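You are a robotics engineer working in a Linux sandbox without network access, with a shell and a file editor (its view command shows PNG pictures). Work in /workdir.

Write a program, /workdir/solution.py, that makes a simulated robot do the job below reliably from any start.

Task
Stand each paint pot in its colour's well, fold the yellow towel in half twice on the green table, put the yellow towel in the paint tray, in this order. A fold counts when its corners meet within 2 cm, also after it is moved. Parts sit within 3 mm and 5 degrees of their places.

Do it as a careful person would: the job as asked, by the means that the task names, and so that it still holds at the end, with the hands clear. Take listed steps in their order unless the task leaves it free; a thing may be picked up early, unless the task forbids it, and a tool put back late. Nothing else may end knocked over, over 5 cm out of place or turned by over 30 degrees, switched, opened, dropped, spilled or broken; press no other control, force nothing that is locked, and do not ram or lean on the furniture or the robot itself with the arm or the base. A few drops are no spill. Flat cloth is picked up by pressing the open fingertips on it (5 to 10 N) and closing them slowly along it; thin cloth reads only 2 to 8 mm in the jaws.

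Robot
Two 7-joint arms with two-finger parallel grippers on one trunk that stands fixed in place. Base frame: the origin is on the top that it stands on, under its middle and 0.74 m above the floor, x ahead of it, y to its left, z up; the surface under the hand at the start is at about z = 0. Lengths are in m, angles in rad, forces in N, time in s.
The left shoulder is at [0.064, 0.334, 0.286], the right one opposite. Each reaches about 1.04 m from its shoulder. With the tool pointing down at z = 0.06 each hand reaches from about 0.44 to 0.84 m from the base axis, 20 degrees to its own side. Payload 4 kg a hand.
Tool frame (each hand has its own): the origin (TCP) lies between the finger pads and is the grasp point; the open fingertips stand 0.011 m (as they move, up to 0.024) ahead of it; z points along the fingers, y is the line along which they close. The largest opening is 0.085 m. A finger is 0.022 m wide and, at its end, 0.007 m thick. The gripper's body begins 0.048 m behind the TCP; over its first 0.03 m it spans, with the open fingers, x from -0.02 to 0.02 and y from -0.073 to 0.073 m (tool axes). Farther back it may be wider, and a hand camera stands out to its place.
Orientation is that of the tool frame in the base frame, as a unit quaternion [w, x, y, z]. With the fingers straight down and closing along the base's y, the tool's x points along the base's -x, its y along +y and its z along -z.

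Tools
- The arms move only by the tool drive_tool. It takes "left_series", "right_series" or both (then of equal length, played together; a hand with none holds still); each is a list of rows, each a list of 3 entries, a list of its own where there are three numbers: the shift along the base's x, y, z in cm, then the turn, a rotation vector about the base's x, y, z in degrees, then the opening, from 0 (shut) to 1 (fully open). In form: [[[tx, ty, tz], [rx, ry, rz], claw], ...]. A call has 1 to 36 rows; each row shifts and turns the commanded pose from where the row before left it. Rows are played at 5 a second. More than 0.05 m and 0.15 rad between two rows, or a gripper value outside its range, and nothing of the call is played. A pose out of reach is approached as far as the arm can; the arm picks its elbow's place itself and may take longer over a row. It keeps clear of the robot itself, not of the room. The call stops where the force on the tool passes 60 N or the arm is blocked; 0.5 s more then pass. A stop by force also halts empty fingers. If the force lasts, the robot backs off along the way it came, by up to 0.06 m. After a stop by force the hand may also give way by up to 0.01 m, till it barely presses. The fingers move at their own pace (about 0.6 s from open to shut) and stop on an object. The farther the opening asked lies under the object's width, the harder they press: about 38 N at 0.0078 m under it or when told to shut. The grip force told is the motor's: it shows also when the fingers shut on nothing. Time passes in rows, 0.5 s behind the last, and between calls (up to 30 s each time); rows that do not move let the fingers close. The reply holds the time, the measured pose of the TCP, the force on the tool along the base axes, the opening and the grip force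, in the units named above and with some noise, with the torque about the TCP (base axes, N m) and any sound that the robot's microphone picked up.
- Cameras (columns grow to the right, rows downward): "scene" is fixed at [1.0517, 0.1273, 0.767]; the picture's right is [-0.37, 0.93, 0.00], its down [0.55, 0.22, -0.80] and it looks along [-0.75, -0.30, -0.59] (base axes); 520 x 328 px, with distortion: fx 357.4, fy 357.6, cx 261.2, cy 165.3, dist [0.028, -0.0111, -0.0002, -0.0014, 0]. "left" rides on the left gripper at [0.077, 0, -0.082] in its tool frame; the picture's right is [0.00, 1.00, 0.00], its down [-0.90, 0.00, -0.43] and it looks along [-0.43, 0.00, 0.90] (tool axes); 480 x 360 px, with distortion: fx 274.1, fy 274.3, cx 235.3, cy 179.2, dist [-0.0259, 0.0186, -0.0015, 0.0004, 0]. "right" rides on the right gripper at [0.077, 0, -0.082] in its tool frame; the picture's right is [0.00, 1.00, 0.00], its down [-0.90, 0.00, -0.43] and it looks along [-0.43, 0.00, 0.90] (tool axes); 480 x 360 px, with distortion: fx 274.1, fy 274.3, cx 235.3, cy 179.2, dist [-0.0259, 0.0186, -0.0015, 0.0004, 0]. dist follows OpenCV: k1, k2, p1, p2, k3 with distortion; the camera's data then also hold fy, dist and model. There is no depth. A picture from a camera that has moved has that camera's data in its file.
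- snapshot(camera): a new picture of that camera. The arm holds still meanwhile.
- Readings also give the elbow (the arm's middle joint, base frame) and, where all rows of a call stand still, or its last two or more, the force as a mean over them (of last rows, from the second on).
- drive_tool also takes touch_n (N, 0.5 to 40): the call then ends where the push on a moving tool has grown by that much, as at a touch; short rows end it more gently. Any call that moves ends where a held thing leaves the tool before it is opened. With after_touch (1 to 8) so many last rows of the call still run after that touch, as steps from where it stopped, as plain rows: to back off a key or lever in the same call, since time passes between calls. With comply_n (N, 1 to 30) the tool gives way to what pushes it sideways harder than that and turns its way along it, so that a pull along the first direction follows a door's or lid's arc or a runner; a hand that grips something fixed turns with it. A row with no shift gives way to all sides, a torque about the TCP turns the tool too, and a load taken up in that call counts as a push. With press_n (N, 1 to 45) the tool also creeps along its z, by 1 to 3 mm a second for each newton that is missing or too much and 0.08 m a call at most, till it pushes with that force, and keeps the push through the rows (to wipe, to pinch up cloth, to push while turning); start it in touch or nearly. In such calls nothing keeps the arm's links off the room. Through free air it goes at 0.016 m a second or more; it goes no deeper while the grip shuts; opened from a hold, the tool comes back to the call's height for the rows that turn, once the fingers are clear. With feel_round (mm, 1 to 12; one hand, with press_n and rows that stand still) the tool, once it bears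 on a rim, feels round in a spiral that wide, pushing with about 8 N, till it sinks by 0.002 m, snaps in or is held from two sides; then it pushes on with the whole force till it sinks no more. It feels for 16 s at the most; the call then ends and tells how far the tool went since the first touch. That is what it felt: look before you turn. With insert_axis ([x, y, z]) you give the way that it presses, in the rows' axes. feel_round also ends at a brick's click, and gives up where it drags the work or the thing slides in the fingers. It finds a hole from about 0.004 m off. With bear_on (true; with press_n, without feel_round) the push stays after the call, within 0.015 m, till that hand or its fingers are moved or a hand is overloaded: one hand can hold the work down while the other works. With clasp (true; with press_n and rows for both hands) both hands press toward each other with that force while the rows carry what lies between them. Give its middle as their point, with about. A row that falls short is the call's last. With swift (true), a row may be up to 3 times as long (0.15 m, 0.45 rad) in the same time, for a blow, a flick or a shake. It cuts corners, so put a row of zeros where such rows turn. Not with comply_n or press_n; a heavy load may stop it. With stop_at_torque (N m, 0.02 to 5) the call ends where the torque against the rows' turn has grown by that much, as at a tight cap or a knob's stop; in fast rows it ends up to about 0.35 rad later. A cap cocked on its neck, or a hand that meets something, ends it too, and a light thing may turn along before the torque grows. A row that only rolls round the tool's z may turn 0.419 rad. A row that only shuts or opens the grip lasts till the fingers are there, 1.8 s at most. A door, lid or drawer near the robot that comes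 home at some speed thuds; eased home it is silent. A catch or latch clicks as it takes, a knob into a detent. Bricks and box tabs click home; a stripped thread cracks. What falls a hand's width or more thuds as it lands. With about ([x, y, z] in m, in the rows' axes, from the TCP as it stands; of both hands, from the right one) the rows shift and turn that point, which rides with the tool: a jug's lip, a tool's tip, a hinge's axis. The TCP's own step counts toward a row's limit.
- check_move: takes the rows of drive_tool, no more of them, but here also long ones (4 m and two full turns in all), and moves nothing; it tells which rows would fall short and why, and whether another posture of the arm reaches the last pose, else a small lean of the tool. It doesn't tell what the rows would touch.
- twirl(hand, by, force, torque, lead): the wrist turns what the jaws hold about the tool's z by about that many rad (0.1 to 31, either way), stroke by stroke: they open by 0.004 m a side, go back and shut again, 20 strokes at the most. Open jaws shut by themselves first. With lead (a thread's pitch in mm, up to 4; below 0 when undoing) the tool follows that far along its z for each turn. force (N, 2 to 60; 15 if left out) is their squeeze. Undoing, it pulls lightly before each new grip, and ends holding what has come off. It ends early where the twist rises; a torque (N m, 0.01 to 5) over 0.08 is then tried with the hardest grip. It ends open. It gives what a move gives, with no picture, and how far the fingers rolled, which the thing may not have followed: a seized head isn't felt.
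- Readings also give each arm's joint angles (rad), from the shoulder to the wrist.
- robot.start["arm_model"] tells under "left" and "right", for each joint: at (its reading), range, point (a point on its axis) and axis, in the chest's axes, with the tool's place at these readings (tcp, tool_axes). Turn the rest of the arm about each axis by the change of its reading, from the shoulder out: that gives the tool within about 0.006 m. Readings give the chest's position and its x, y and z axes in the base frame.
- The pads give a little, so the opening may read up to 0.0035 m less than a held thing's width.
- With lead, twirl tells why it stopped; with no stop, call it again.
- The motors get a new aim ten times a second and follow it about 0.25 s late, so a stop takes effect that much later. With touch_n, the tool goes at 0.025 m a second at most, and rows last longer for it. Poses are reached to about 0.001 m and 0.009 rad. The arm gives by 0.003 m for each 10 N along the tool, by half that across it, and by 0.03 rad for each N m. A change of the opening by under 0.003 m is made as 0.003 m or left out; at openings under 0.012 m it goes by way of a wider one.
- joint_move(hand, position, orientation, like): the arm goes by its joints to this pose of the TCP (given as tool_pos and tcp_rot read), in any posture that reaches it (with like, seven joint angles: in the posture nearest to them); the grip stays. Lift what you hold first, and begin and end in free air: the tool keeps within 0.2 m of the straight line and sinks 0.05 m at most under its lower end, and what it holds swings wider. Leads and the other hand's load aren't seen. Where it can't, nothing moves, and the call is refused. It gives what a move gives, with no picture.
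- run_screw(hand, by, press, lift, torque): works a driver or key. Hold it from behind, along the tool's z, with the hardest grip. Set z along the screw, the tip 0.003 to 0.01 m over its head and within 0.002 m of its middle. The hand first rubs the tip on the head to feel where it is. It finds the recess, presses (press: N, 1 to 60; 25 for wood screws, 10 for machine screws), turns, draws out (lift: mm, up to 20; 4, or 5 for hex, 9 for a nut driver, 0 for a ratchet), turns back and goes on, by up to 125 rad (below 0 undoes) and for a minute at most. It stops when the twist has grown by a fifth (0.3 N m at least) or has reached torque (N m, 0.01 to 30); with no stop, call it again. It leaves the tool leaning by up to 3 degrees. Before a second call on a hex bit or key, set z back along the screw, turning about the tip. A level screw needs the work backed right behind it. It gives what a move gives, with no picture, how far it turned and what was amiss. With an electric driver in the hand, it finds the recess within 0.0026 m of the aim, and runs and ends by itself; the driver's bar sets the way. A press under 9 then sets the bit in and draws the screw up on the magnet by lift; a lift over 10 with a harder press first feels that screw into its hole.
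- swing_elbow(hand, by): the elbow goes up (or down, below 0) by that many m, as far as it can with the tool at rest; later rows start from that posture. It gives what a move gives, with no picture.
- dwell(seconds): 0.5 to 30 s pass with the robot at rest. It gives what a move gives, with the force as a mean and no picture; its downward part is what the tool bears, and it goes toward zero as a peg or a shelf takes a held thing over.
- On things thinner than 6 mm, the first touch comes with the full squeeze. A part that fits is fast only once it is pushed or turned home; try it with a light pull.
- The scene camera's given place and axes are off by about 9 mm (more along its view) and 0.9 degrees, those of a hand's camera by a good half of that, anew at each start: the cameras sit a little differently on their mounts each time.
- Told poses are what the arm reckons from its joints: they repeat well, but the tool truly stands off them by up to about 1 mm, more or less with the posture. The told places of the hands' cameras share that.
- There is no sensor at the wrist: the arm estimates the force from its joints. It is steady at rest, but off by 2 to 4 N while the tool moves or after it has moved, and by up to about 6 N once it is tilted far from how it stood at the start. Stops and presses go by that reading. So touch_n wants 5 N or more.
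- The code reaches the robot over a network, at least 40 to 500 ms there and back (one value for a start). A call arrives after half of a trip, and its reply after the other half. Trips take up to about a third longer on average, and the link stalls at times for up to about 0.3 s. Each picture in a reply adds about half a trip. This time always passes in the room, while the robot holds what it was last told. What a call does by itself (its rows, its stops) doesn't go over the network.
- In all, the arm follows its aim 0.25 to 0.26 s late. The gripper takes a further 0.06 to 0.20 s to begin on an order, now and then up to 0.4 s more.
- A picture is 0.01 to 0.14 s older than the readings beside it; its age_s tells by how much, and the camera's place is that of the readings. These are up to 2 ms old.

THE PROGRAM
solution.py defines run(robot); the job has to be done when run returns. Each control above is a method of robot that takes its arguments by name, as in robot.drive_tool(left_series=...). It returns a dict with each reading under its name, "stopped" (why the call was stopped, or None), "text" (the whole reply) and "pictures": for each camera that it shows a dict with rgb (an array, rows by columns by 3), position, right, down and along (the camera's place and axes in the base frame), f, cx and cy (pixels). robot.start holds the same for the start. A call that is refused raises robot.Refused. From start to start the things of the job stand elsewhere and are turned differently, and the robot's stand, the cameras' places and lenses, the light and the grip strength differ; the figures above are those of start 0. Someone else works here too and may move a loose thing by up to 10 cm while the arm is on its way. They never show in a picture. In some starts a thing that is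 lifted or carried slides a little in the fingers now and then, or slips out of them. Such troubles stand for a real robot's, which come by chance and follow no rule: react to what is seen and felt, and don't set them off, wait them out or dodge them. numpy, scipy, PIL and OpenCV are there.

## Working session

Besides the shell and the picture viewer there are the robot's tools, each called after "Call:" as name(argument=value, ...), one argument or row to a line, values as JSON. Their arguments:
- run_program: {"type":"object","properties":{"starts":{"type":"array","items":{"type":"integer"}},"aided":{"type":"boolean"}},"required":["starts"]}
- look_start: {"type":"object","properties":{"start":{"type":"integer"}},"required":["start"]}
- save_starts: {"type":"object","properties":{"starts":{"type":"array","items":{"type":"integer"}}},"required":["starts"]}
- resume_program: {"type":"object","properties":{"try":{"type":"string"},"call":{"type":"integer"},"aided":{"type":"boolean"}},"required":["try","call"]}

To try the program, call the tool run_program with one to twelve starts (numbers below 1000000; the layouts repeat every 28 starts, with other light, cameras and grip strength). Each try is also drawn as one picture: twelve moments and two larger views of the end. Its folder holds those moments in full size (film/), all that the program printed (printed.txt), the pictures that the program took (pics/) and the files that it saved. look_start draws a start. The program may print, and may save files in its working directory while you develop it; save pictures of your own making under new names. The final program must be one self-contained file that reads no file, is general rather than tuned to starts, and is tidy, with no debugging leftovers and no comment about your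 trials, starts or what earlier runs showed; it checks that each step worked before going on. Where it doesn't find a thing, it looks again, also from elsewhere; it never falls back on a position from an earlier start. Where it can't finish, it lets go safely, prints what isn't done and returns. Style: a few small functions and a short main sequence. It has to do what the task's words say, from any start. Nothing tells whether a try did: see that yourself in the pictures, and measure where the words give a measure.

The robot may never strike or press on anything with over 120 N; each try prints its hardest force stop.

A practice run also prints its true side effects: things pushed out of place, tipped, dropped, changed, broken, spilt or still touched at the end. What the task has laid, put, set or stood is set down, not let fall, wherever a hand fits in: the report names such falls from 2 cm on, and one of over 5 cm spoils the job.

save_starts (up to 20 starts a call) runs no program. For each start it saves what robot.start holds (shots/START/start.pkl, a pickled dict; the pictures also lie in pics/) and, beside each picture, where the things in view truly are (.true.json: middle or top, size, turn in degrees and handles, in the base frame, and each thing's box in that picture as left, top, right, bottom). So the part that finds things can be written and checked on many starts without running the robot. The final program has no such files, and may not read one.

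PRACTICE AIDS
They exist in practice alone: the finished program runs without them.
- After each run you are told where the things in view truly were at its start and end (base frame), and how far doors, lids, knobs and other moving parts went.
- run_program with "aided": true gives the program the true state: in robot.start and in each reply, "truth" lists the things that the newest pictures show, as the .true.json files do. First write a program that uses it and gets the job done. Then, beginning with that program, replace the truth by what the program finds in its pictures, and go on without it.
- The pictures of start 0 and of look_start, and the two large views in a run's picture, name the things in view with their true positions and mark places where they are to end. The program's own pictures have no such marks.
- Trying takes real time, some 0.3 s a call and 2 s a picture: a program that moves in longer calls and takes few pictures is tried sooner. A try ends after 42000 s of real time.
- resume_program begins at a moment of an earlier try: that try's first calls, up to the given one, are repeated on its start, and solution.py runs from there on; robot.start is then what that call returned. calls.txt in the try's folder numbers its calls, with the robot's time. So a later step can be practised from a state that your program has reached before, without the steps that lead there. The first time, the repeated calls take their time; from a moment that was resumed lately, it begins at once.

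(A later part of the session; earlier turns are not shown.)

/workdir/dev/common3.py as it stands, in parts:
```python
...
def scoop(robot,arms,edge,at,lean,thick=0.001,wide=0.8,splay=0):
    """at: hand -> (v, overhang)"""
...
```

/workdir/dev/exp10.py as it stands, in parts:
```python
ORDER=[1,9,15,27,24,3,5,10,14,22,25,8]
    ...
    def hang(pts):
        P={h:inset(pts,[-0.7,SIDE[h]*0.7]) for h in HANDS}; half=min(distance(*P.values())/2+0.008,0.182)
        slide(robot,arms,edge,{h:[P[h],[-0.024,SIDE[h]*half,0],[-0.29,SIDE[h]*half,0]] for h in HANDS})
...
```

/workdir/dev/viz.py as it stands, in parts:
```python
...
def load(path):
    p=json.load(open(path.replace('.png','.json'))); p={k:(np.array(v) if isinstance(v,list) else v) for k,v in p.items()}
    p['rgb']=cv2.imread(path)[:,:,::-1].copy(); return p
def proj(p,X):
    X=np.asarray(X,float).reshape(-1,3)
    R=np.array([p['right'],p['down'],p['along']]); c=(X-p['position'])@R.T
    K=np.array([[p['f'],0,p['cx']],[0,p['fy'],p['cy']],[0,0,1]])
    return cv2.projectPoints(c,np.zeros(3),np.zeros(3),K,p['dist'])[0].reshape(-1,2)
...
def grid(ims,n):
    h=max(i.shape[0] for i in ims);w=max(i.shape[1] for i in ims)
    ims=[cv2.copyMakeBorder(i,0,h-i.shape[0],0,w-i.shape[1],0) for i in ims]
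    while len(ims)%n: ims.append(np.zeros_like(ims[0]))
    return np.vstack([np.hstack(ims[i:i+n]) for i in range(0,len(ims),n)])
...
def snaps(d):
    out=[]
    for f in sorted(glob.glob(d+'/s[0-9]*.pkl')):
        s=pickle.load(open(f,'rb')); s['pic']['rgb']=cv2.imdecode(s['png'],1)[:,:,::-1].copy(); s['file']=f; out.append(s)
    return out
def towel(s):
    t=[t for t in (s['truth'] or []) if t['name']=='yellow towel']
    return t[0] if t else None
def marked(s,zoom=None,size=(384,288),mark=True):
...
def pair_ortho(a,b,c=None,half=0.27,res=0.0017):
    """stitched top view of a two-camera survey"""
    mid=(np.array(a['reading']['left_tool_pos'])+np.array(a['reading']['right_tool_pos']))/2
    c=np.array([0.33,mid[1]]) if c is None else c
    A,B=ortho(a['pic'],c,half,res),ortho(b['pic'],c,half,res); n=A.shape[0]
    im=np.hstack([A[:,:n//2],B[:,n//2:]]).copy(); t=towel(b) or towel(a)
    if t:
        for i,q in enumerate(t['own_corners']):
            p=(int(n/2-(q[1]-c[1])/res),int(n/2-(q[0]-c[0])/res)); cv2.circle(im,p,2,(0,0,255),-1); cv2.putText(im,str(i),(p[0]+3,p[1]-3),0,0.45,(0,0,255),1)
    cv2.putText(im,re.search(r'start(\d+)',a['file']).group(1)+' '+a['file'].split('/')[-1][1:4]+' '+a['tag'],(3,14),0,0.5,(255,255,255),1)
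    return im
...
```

View /workdir/viz/a.png

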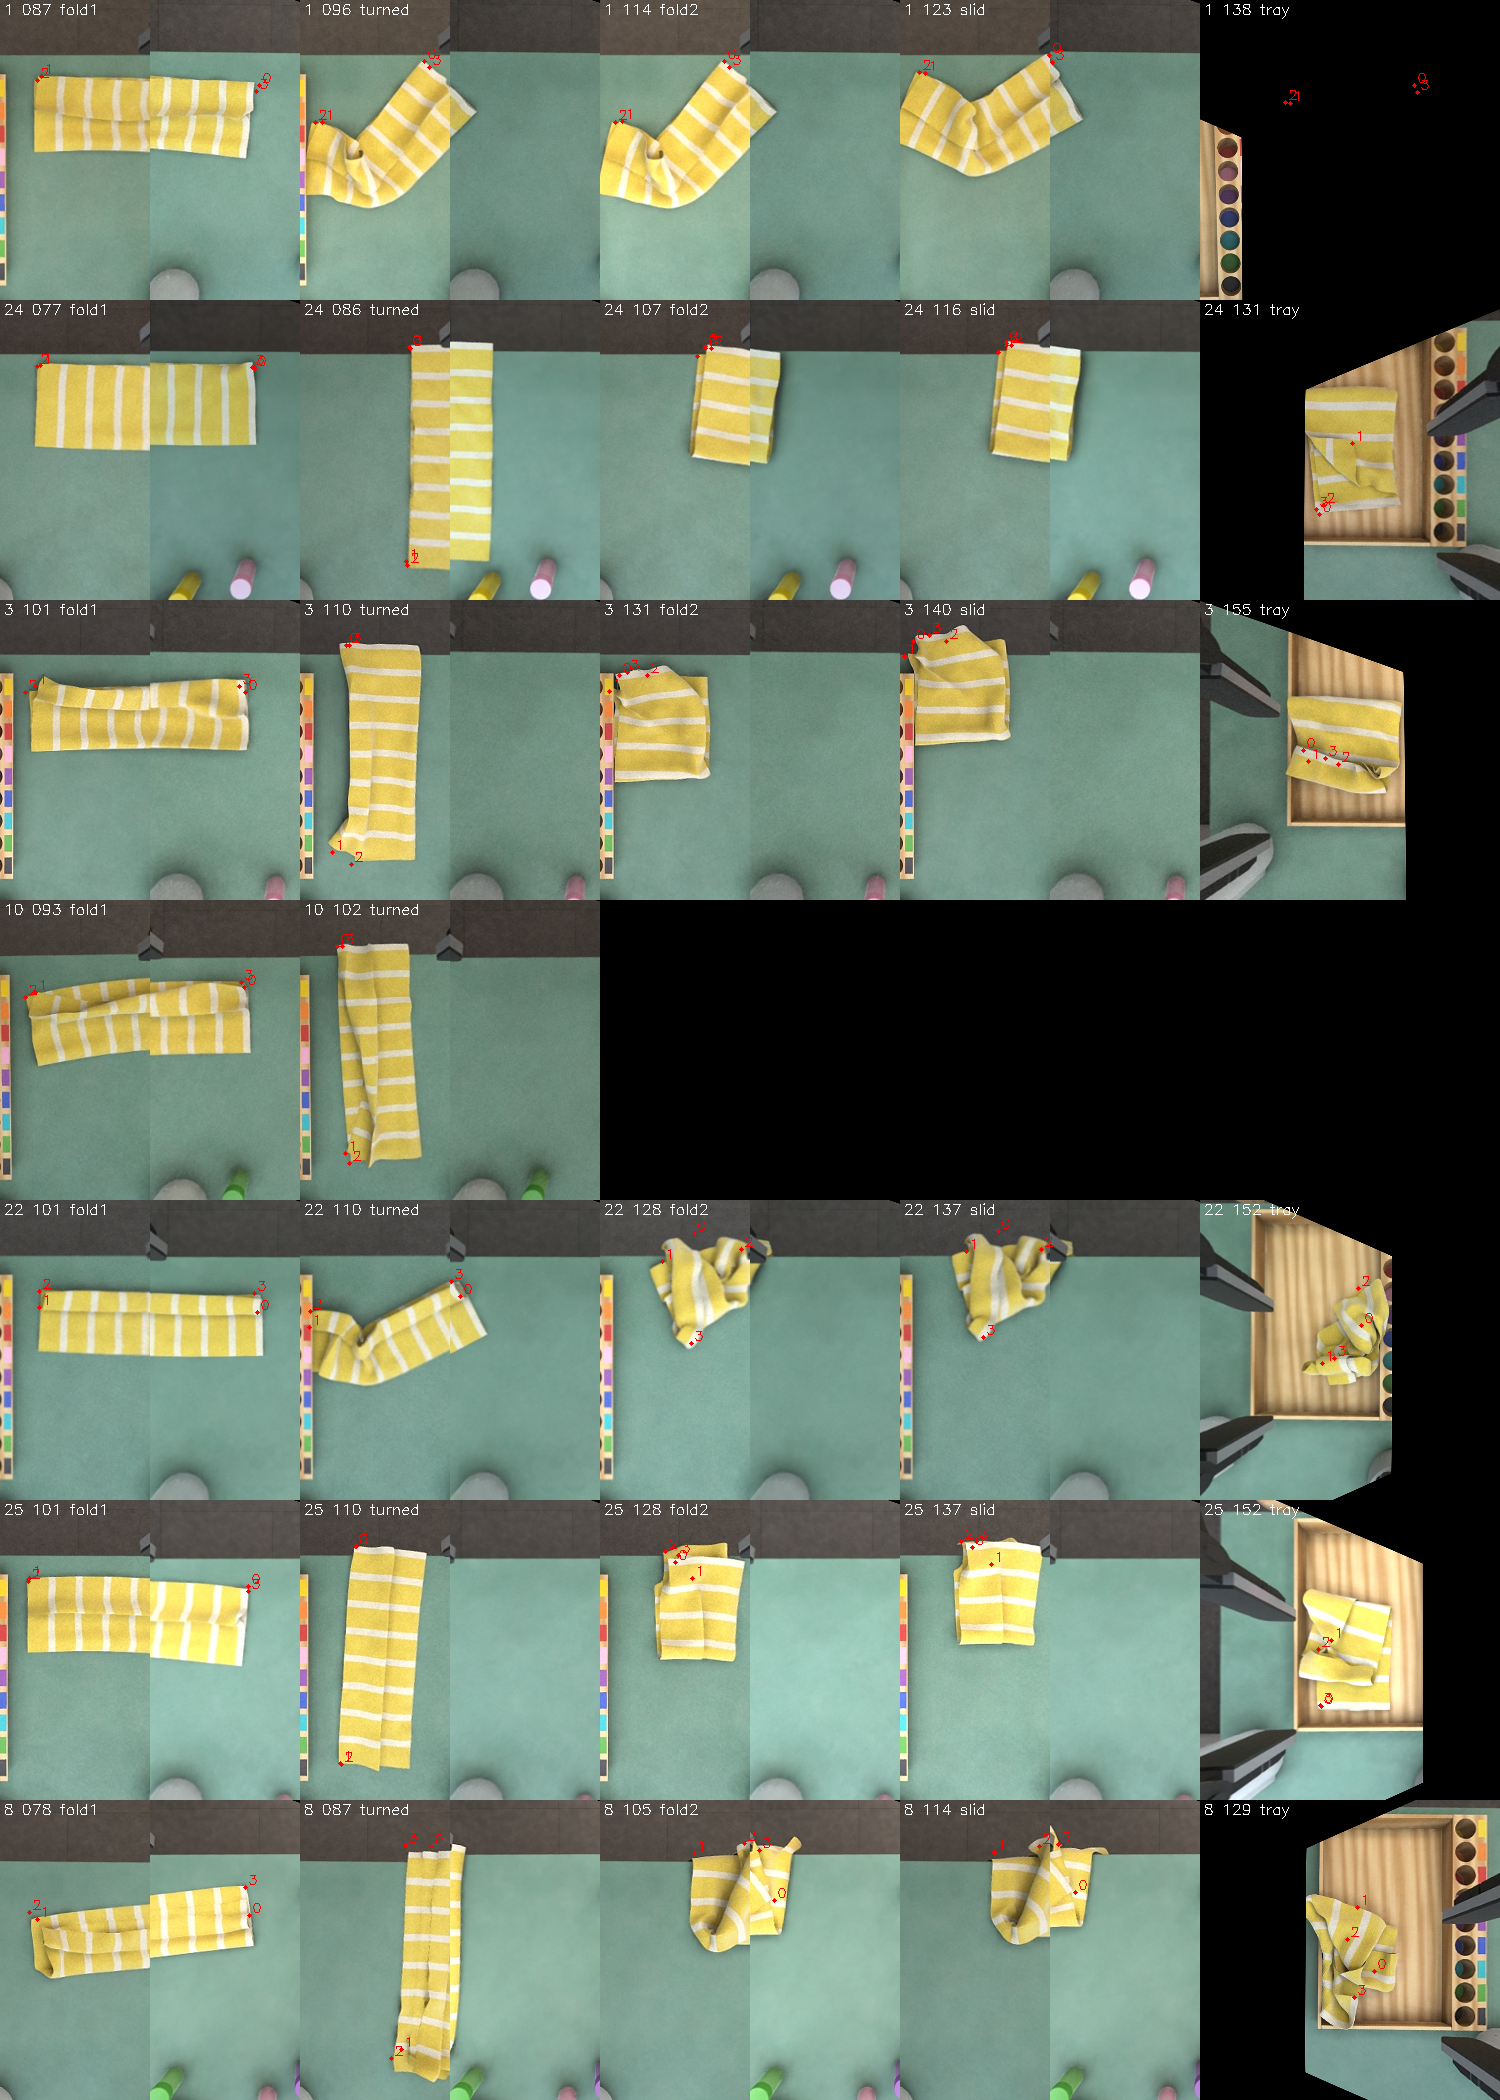

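```bash
cd /workdir
for s in 1 24 3 25 22; do echo "== $s"; grep -A22 -m1 "SCOOP" runs/015_start$s/log.txt >/dev/null; grep -E "TOWEL (placed|hang|folding|fold held|fold1)|TARGETS" runs/015_start$s/log.txt | cut -c1-175 | sed -E 's/np.float64//g; s/([0-9]\.[0-9]{3})[0-9]+/\1/g' | tail -n 10 | head -7; done
python3 - <<'EOF'
import sys; sys.path.insert(0,'/workdir/dev')
from viz import *
rows=[]
for s in (1,24,3,22):
    S=[x for x in snaps(f'/workdir/runs/015_start{s}') if x['tag'] in('before scoop','scooped','hang','folding','fold held') and x['camera']!='right'][:5]
    rows+=[marked(x,size=(400,300),mark=x['camera']=='scene') for x in S]
cv2.imwrite('/workdir/viz/a.png',grid(rows,5))
EOF
```

```text
== 1
TOWEL hang [[0.526, -0.467, 0.29], [0.525, -0.093, 0.317], [0.515, -0.082, 0.022], [0.524, -0.466, 0.029]] open 0.14 top 0.317 sides [0.375 0.295 0.384 0.261] diag [0.469 0.47
TOWEL folding [[0.39, -0.468, 0.091], [0.391, -0.095, 0.117], [0.457, -0.08, 0.002], [0.449, -0.471, 0.002]] open 0.45 top 0.117 sides [0.374 0.133 0.391 0.107] diag [0.404 0.
TARGETS {'left': array([-0.034,  0.185]), 'right': array([-0.042, -0.176])} {'left': (0.017), 'right': (0.022)}
TOWEL fold held [[0.423, -0.47, 0.019], [0.436, -0.094, 0.046], [0.454, -0.076, 0.001], [0.449, -0.47, 0.003]] open 0.45 top 0.046 sides [0.377 0.052 0.394 0.031] diag [0.396 
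TOWEL fold1 [[0.446, -0.476, 0.001], [0.462, -0.084, 0.003], [0.455, -0.078, 0.002], [0.436, -0.472, 0.001]] open 0.45 top 0.021 sides [0.392 0.009 0.394 0.011] diag [0.398 0.
TOWEL fold1 [[0.446, -0.476, 0.001], [0.462, -0.084, 0.003], [0.455, -0.078, 0.002], [0.436, -0.472, 0.001]] open 0.45 top 0.021 sides [0.392 0.009 0.394 0.011] diag [0.398 0.
TOWEL hang [[0.489, -0.234, 0.001], [0.38, -0.05, 0.004], [0.379, -0.037, 0.001], [0.479, -0.243, 0.002]] open 0.37 top 0.058 sides [0.214 0.013 0.229 0.013] diag [0.226 0.217
== 24
TOWEL hang [[0.525, -0.148, 0.316], [0.527, 0.222, 0.318], [0.514, 0.241, 0.021], [0.502, -0.147, 0.023]] open 0.16 top 0.318 sides [0.37  0.298 0.388 0.294] diag [0.488 0.473
TOWEL folding [[0.392, -0.146, 0.116], [0.392, 0.222, 0.117], [0.468, 0.243, 0.008], [0.47, -0.15, 0.002]] open 0.52 top 0.117 sides [0.368 0.135 0.393 0.138] diag [0.411 0.39
TARGETS {'left': array([-0.023,  0.188]), 'right': array([-0.021, -0.175])} {'left': (0.020), 'right': (0.017)}
TOWEL fold held [[0.449, -0.143, 0.043], [0.446, 0.234, 0.045], [0.481, 0.243, 0.005], [0.478, -0.144, 0.002]] open 0.5 top 0.045 sides [0.377 0.054 0.387 0.05 ] diag [0.389 0
TOWEL fold1 [[0.477, -0.147, 0.017], [0.483, 0.238, 0.005], [0.481, 0.243, 0.004], [0.478, -0.144, 0.002]] open 0.51 top 0.017 sides [0.385 0.005 0.387 0.015] diag [0.39  0.38
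TOWEL fold1 [[0.477, -0.147, 0.017], [0.483, 0.238, 0.005], [0.481, 0.243, 0.004], [0.478, -0.144, 0.002]] open 0.51 top 0.017 sides [0.385 0.005 0.387 0.015] diag [0.39  0.38
TOWEL hang [[0.526, 0.109, 0.422], [0.541, 0.136, 0.033], [0.537, 0.123, 0.019], [0.527, 0.109, 0.412]] open 0.06 top 0.422 sides [0.39  0.02  0.393 0.01 ] diag [0.403 0.38 ] 
== 3
TOWEL hang [[0.526, -0.47, 0.29], [0.526, -0.088, 0.294], [0.517, -0.068, 0.04], [0.546, -0.448, 0.043]] open 0.11 top 0.308 sides [0.382 0.255 0.381 0.249] diag [0.473 0.439]
TOWEL folding [[0.391, -0.471, 0.095], [0.392, -0.09, 0.101], [0.435, -0.064, 0.003], [0.441, -0.449, 0.012]] open 0.41 top 0.115 sides [0.381 0.11  0.385 0.099] diag [0.42  0
TARGETS {'left': array([-0.056,  0.201]), 'right': array([-0.05 , -0.154])} {'left': (0.023), 'right': (0.028)}
TOWEL fold held [[0.41, -0.449, 0.024], [0.41, -0.072, 0.03], [0.438, -0.062, 0.001], [0.437, -0.441, 0.011]] open 0.38 top 0.044 sides [0.377 0.042 0.379 0.031] diag [0.389 0
TOWEL fold1 [[0.434, -0.453, 0.006], [0.444, -0.074, 0.001], [0.433, -0.056, 0.001], [0.444, -0.442, 0.011]] open 0.41 top 0.037 sides [0.379 0.021 0.386 0.016] diag [0.397 0.
TOWEL fold1 [[0.434, -0.453, 0.006], [0.444, -0.074, 0.001], [0.433, -0.056, 0.001], [0.444, -0.442, 0.011]] open 0.41 top 0.037 sides [0.379 0.021 0.386 0.016] diag [0.397 0.
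TOWEL hang [[0.549, -0.077, 0.421], [0.508, -0.071, 0.038], [0.56, -0.09, 0.027], [0.527, -0.102, 0.416]] open 0.07 top 0.428 sides [0.385 0.056 0.391 0.034] diag [0.394 0.38 
== 25
TOWEL hang [[0.525, -0.45, 0.314], [0.526, -0.095, 0.31], [0.552, -0.069, 0.022], [0.531, -0.457, 0.018]] open 0.15 top 0.314 sides [0.355 0.29  0.389 0.296] diag [0.481 0.465
TOWEL folding [[0.39, -0.449, 0.119], [0.391, -0.096, 0.117], [0.458, -0.066, 0.008], [0.451, -0.46, 0.001]] open 0.45 top 0.119 sides [0.353 0.131 0.394 0.133] diag [0.405 0.
TARGETS {'left': array([-0.033,  0.199]), 'right': array([-0.04 , -0.165])} {'left': (0.019), 'right': (0.030)}
TOWEL fold held [[0.418, -0.45, 0.05], [0.436, -0.089, 0.046], [0.455, -0.062, 0.003], [0.444, -0.459, 0.001]] open 0.46 top 0.05 sides [0.361 0.054 0.397 0.056] diag [0.393 0
TOWEL fold1 [[0.444, -0.458, 0.008], [0.458, -0.063, 0.004], [0.453, -0.062, 0.003], [0.435, -0.458, 0.001]] open 0.48 top 0.021 sides [0.395 0.005 0.396 0.011] diag [0.396 0.
TOWEL fold1 [[0.444, -0.458, 0.008], [0.458, -0.063, 0.004], [0.453, -0.062, 0.003], [0.435, -0.458, 0.001]] open 0.48 top 0.021 sides [0.395 0.005 0.396 0.011] diag [0.396 0.
TOWEL hang [[0.568, -0.113, 0.375], [0.474, -0.155, 0.017], [0.52, -0.124, 0.018], [0.576, -0.152, 0.393]] open 0.08 top 0.417 sides [0.373 0.055 0.38  0.044] diag [0.36 0.39]
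== 22
TOWEL hang [[0.527, -0.472, 0.28], [0.526, -0.084, 0.283], [0.536, -0.078, 0.051], [0.535, -0.472, 0.054]] open 0.11 top 0.313 sides [0.388 0.232 0.394 0.226] diag [0.456 0.45
TOWEL folding [[0.392, -0.472, 0.084], [0.391, -0.085, 0.089], [0.429, -0.078, 0.002], [0.43, -0.471, 0.001]] open 0.38 top 0.117 sides [0.387 0.095 0.393 0.091] diag [0.404 0
TARGETS {'left': array([-0.062,  0.187]), 'right': array([-0.061, -0.176])} {'left': (0.021), 'right': (0.027)}
TOWEL fold held [[0.399, -0.471, 0.013], [0.405, -0.083, 0.016], [0.436, -0.08, 0.001], [0.431, -0.468, 0.001]] open 0.39 top 0.046 sides [0.388 0.035 0.388 0.034] diag [0.393
TOWEL fold1 [[0.398, -0.473, 0.005], [0.406, -0.08, 0.007], [0.436, -0.08, 0.001], [0.431, -0.468, 0.001]] open 0.39 top 0.022 sides [0.393 0.031 0.388 0.034] diag [0.395 0.38
TOWEL fold1 [[0.398, -0.473, 0.005], [0.406, -0.08, 0.007], [0.436, -0.08, 0.001], [0.431, -0.468, 0.001]] open 0.39 top 0.022 sides [0.393 0.031 0.388 0.034] diag [0.395 0.38
TOWEL hang [[0.555, -0.231, 0.427], [0.562, -0.203, 0.151], [0.559, -0.234, 0.061], [0.536, -0.287, 0.233]] open 0.11 top 0.478 sides [0.278 0.095 0.181 0.203] diag [0.366 0.1
```

View /workdir/viz/a.png

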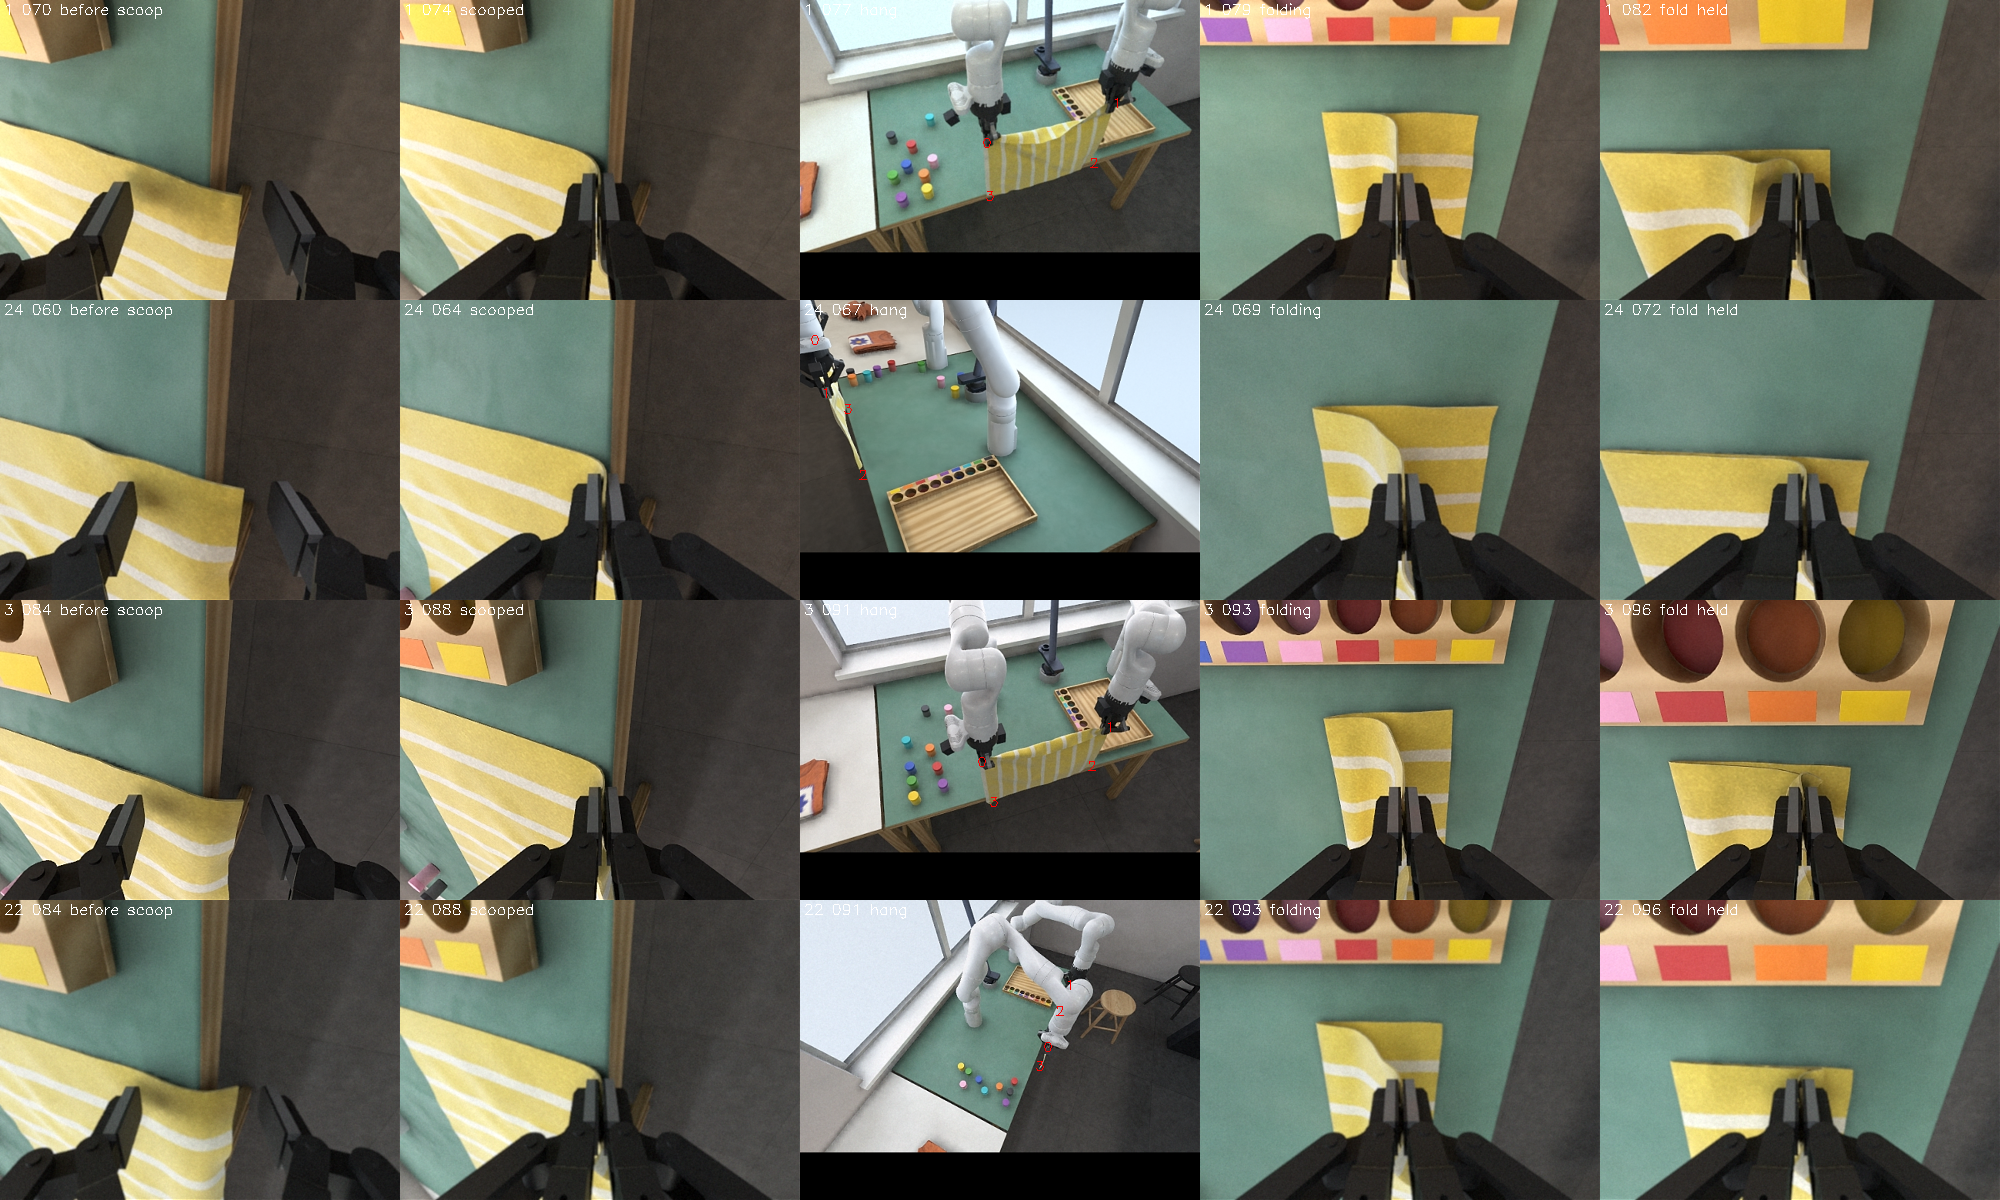

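```bash
cd /workdir; python3 - <<'EOF'
import sys; sys.path.insert(0,'/workdir/dev')
from viz import *
for s in (1,9,15,24,3,5,10,14,22,25,8):
    out=[];last=None
    for x in snaps(f'/workdir/runs/015_start{s}'):
        t=towel(x)
        if t and x['tag'] in('placed','turned','before scoop','scooped','slid') and x['tag']!=last:
            c=np.array(t['own_corners']); k=np.argsort(-(c[:,0]-c[:,2]))
            far=[f"({(c[i,0]-0.491)*1000:.0f},{c[i,2]*1000:.0f})" for i in range(4) if c[i,0]>0.47]; near=[f"{(c[i,0]-0.491)*1000:.0f}" for i in range(4) if c[i,0]<=0.47]
            out.append(x['tag'][:6]+' '+''.join(far)+' n'+','.join(near))
        last=x['tag']
    print(s,' | '.join(out))
EOF
grep -B1 -A12 -m1 "SCOOP left" runs/015_start24/log.txt | cut -c1-200
```

```text
1 placed (29,-7)(24,-2) n-267,-256 | before (29,-7)(24,-2) n-267,-256 | scoope (12,15)(22,40) n-245,-237 | turned (-2,1)(-12,2) n-111,-112 | before (-2,1)(-12,2) n-111,-112 | scoope (-2,1)(-12,2) n-111,-112 | slid (10,1)(-3,1) n-24,-22 | before (10,1)(-3,1) n-24,-22 | scoope (10,1)(-3,1) n-23,-21
9 placed (24,-34)(27,-18) n-258,-247 | placed (26,-35)(28,-17) n-260,-242
15 placed (33,-15)(20,-18) n-257,-255 | placed (27,-8)(17,1) n-279,-265
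24 placed (24,-5)(27,-3) n-266,-157 | before (24,-5)(27,-3) n-266,-157 | scoope (23,36)(23,38) n-253,-146 | turned (24,3)(21,1) n-362,-368 | before (24,3)(21,1) n-362,-368 | scoope (24,44)(21,34) n-341,-349 | slid (30,3)(14,1)(28,0)(28,2) n | before (30,3)(14,1)(28,0)(28,2) n | scoope (34,36)(26,9)(35,26)(32,31) n
3 placed (29,-29)(22,2) n-252,-234 | placed (32,-16)(29,-8) n-263,-241 | before (32,-16)(29,-8) n-263,-241 | scoope (14,18)(15,23) n-220,-220 | turned (28,-12)(27,-2) n-345,-367 | before (28,-11)(27,-2) n-345,-367 | scoope (52,39)(25,42) n-324,-338 | slid (35,-14)(7,14)(35,-9)(45,-6) n | before (34,-20)(10,14)(24,-23)(36,-26) n | scoope (45,-11)(35,8)(11,5)(26,-3) n
5 placed (27,-10)(23,-6) n-270,-260 | placed (27,-10)(20,1) n-276,-262
10 placed (33,-15)(29,-9) n-260,-257 | before (33,-15)(29,-9) n-260,-257 | scoope (9,9)(27,33) n-238,-237 | turned (25,3)(25,6) n-347,-365 | before (20,1)(26,3) n-347,-365 | scoope (3,1)(33,7) n-336,-355
14 placed (33,-17)(21,-1) n-268,-249
22 placed (32,-14)(26,-12) n-263,-259 | before (32,-14)(26,-12) n-263,-259 | scoope (9,8)(11,12) n-216,-216 | turned  n-64,-121,-92,-37 | before  n-64,-121,-92,-38 | scoope (46,-22)(41,-25) n-121,-92 | slid (53,-70)(17,1)(20,-87) n-138 | before (23,-88)(16,3)(20,-89) n-133 | scoope (42,-61)(25,20)(39,-131) n-87
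25 placed (35,-14)(26,-4) n-266,-257 | before (35,-14)(26,-4) n-266,-257 | scoope (30,38)(28,39) n-244,-244 | turned (26,2)(25,-1) n-365,-367 | before (25,1)(25,-1) n-365,-367 | scoope (47,14)(46,14) n-344,-347 | slid (24,9)(-7,1)(34,-18)(35,2) n | before (24,9)(-7,1)(33,-19)(35,1) n | scoope (41,8)(7,1)(48,-28)(50,10) n
8 placed (31,-20)(26,-24) n-241,-252 | before (31,-20)(28,-20) n-241,-252 | scoope (18,20)(11,10) n-203,-223 | turned (26,8)(27,-1) n-340,-357 | before (26,8)(27,-1) n-340,-357 | scoope (29,36)(43,6) n-329,-346 | slid (14,-79)(26,-68)(29,-8) n-57 | before (14,-79)(26,-68)(29,-8) n-57 | scoope (-5,10)(21,-77)(26,-22)(44,31) n
CLEAN 0.3850091259013236 [np.float64(0.0014142135623731158), np.float64(0.0044721359549995095)]
SCOOP left lean 25 tilt 0 over 0.0272
SCOOP right lean 25 tilt 0 over 0.0245
[58] t=103.3 r=421 L 6  [0.5028, 0.2158, 0.0649] F [-0.4, -0.5, 0.7] gap 0.0683 q [0.2, 0.9, 0.1, 1.3, -0.1, 1.4, -1.7]  
[58] t=103.3 r=421 R 6  [0.4996, -0.1393, 0.0655] F [-0.4, -1.5, 3.5] gap 0.0683 q [0.4, 1.0, 0.2, 1.2, -0.3, 1.4, -1.7]  
[59] t=104.7 r=425 L 3  [0.5026, 0.2157, 0.0056] F [-0.6, -0.3, -0.2] gap 0.0683 q [0.2, 1.0, 0.1, 1.3, -0.1, 1.2, -1.7]  
[59] t=104.7 r=425 R 3  [0.4995, -0.139, 0.0053] F [0.6, 1.3, 2.9] gap 0.0683 q [0.4, 1.1, 0.2, 1.2, -0.3, 1.3, -1.7]  
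[60] snap left before scoop
[61] snap right before scoop
[62] t=106.8 r=435 L 2  [0.4784, 0.2162, 0.0058] F [0.2, -0.7, -0.4] gap 0.0683 q [0.2, 1.0, 0.1, 1.4, -0.2, 1.2, -1.7]  
[62] t=106.8 r=435 R 2  [0.4792, -0.1392, 0.0064] F [-0.1, -0.4, 1.6] gap 0.0683 q [0.4, 1.0, 0.2, 1.3, -0.3, 1.2, -1.7]  
[63] t=109.8 r=456 L 11  [0.5083, 0.2161, 0.0269] F [-0.4, -0.4, 0.4] gap 0.0019 q [0.2, 1.0, 0.1, 1.3, -0.1, 1.3, -1.7]  
[63] t=109.8 r=456 R 11  [0.5086, -0.1386, 0.0264] F [-0.6, -0.3, 1.8] gap 0.0105 q [0.4, 1.0, 0.2, 1.2, -0.3, 1.4, -1.7]  
GAP left 0.0019 [-0.4, -0.4, 0.4]
```

```bash
cd /workdir
python3 - <<'EOF'
import sys; sys.path.insert(0,'/workdir/dev')
from viz import *
ims=[]
for s in (0,2,6,7,11,12,16,19,21,22,26,13):
    im=cv2.imread(f'/workdir/shots/{s}/pics/000_scene.png'); cv2.putText(im,str(s),(3,14),0,0.5,(255,255,255),2); ims.append(im)
cv2.imwrite('/workdir/viz/a.png',grid(ims,3))
ims=[]
for s in (0,2,6,7,11,12,16,19):
  for c in('left','right'):
    im=cv2.resize(cv2.imread(f'/workdir/shots/{s}/pics/000_{c}.png'),(360,270)); cv2.putText(im,str(s)+c,(3,14),0,0.5,(255,255,255),2); ims.append(im)
cv2.imwrite('/workdir/viz/b.png',grid(ims,4))
for s in range(28):
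    st=pickle.load(open(f'/workdir/shots/{s}/start.pkl','rb')); p=st['pictures']['scene']
    print(s,np.round(p['position'],2),np.round(p['along'],2),round(p['f']),p['rgb'].shape[:2],np.round(st['left_tool_pos'],2),np.round(st['right_tool_pos'],2))
EOF
```

```text
0 [1.05 0.13 0.77] [-0.75 -0.3  -0.59] 357 (328, 520) [ 0.37 -0.04  0.25] [ 0.17 -0.66  0.35]
1 [ 0.98 -0.59  0.85] [-0.65  0.22 -0.73] 377 (328, 520) [ 0.54 -0.04  0.3 ] [ 0.21 -0.78  0.26]
2 [1.07 0.55 0.73] [-0.76 -0.32 -0.56] 370 (328, 520) [0.4  0.37 0.34] [ 0.38 -0.01  0.24]
3 [ 0.9  -0.53  0.94] [-0.57  0.18 -0.8 ] 365 (328, 520) [ 0.37 -0.05  0.28] [ 0.21 -0.78  0.27]
4 [ 0.66 -1.11  1.23] [-0.34  0.49 -0.8 ] 343 (328, 520) [ 0.54 -0.09  0.26] [ 0.07 -0.81  0.3 ]
5 [ 0.94 -0.67  0.84] [-0.61  0.31 -0.73] 337 (328, 520) [ 0.54 -0.06  0.3 ] [ 0.17 -0.66  0.35]
6 [1.32 0.06 1.18] [-0.7   0.09 -0.71] 437 (328, 520) [0.44 0.13 0.33] [ 0.43 -0.16  0.31]
7 [ 1.12 -0.01  0.72] [-0.79 -0.2  -0.58] 348 (328, 520) [ 0.54 -0.05  0.31] [ 0.47 -0.56  0.26]
8 [ 0.81 -0.17  1.02] [-0.46  0.24 -0.86] 325 (328, 520) [0.47 0.42 0.33] [ 0.38 -0.    0.26]
9 [ 0.66 -0.98  0.85] [-0.42  0.51 -0.75] 274 (328, 520) [ 0.54 -0.06  0.29] [ 0.06 -0.68  0.33]
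10 [ 0.53 -1.    0.88] [-0.3   0.55 -0.78] 257 (328, 520) [ 0.37 -0.03  0.25] [ 0.21 -0.78  0.27]
11 [ 1.   -0.55  0.79] [-0.67  0.27 -0.69] 364 (328, 520) [ 0.37 -0.05  0.24] [ 0.37 -0.58  0.34]
12 [ 0.78 -0.17  1.09] [-0.45  0.27 -0.85] 384 (328, 520) [0.5  0.37 0.28] [ 0.37 -0.05  0.32]
13 [1.01 0.09 0.87] [-0.7  -0.22 -0.67] 364 (328, 520) [ 0.45 -0.08  0.33] [ 0.17 -0.66  0.35]
14 [ 0.88 -0.56  0.94] [-0.57  0.18 -0.8 ] 357 (328, 520) [ 0.38 -0.    0.26] [ 0.06 -0.8   0.29]
15 [ 0.93 -0.67  1.35] [-0.46  0.22 -0.86] 429 (328, 520) [ 0.37 -0.05  0.33] [ 0.06 -0.8   0.24]
16 [ 0.83 -0.54  1.03] [-0.49  0.19 -0.85] 342 (328, 520) [ 0.37 -0.07  0.34] [ 0.06 -0.68  0.35]
17 [ 1.39 -0.45  0.95] [-0.78  0.12 -0.61] 437 (328, 520) [ 0.37 -0.07  0.35] [ 0.21 -0.78  0.27]
18 [0.96 0.28 0.96] [-0.65 -0.13 -0.75] 398 (328, 520) [0.41 0.36 0.33] [ 0.37 -0.05  0.34]
19 [1.22 0.64 1.07] [-0.69 -0.3  -0.66] 437 (328, 520) [0.46 0.51 0.32] [ 0.46 -0.05  0.25]
20 [ 1.1  -0.08  0.77] [-0.78 -0.14 -0.61] 352 (328, 520) [ 0.54 -0.    0.31] [ 0.21 -0.78  0.26]
21 [ 0.92 -0.29  1.34] [-0.41  0.3  -0.86] 387 (328, 520) [0.46 0.6  0.25] [ 0.38 -0.02  0.33]
22 [ 0.49 -0.87  1.02] [-0.22  0.47 -0.86] 245 (328, 520) [ 0.54 -0.05  0.32] [ 0.2  -0.78  0.28]
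23 [ 1.13 -0.97  1.27] [-0.5   0.54 -0.68] 437 (328, 520) [0.49 0.4  0.25] [ 0.38 -0.02  0.32]
24 [0.47 1.09 0.8 ] [-0.37 -0.69 -0.63] 432 (328, 520) [0.52 0.45 0.25] [ 0.37 -0.06  0.3 ]
25 [ 1.13 -0.08  1.26] [-0.59 -0.09 -0.8 ] 437 (328, 520) [ 0.37 -0.04  0.25] [ 0.21 -0.78  0.28]
26 [ 0.45 -1.    0.93] [-0.29  0.53 -0.8 ] 252 (328, 520) [ 0.54 -0.06  0.32] [ 0.06 -0.8   0.27]
27 [ 0.86 -0.51  1.  ] [-0.54  0.15 -0.83] 358 (328, 520) [ 0.45 -0.08  0.35] [ 0.06 -0.8   0.3 ]
```

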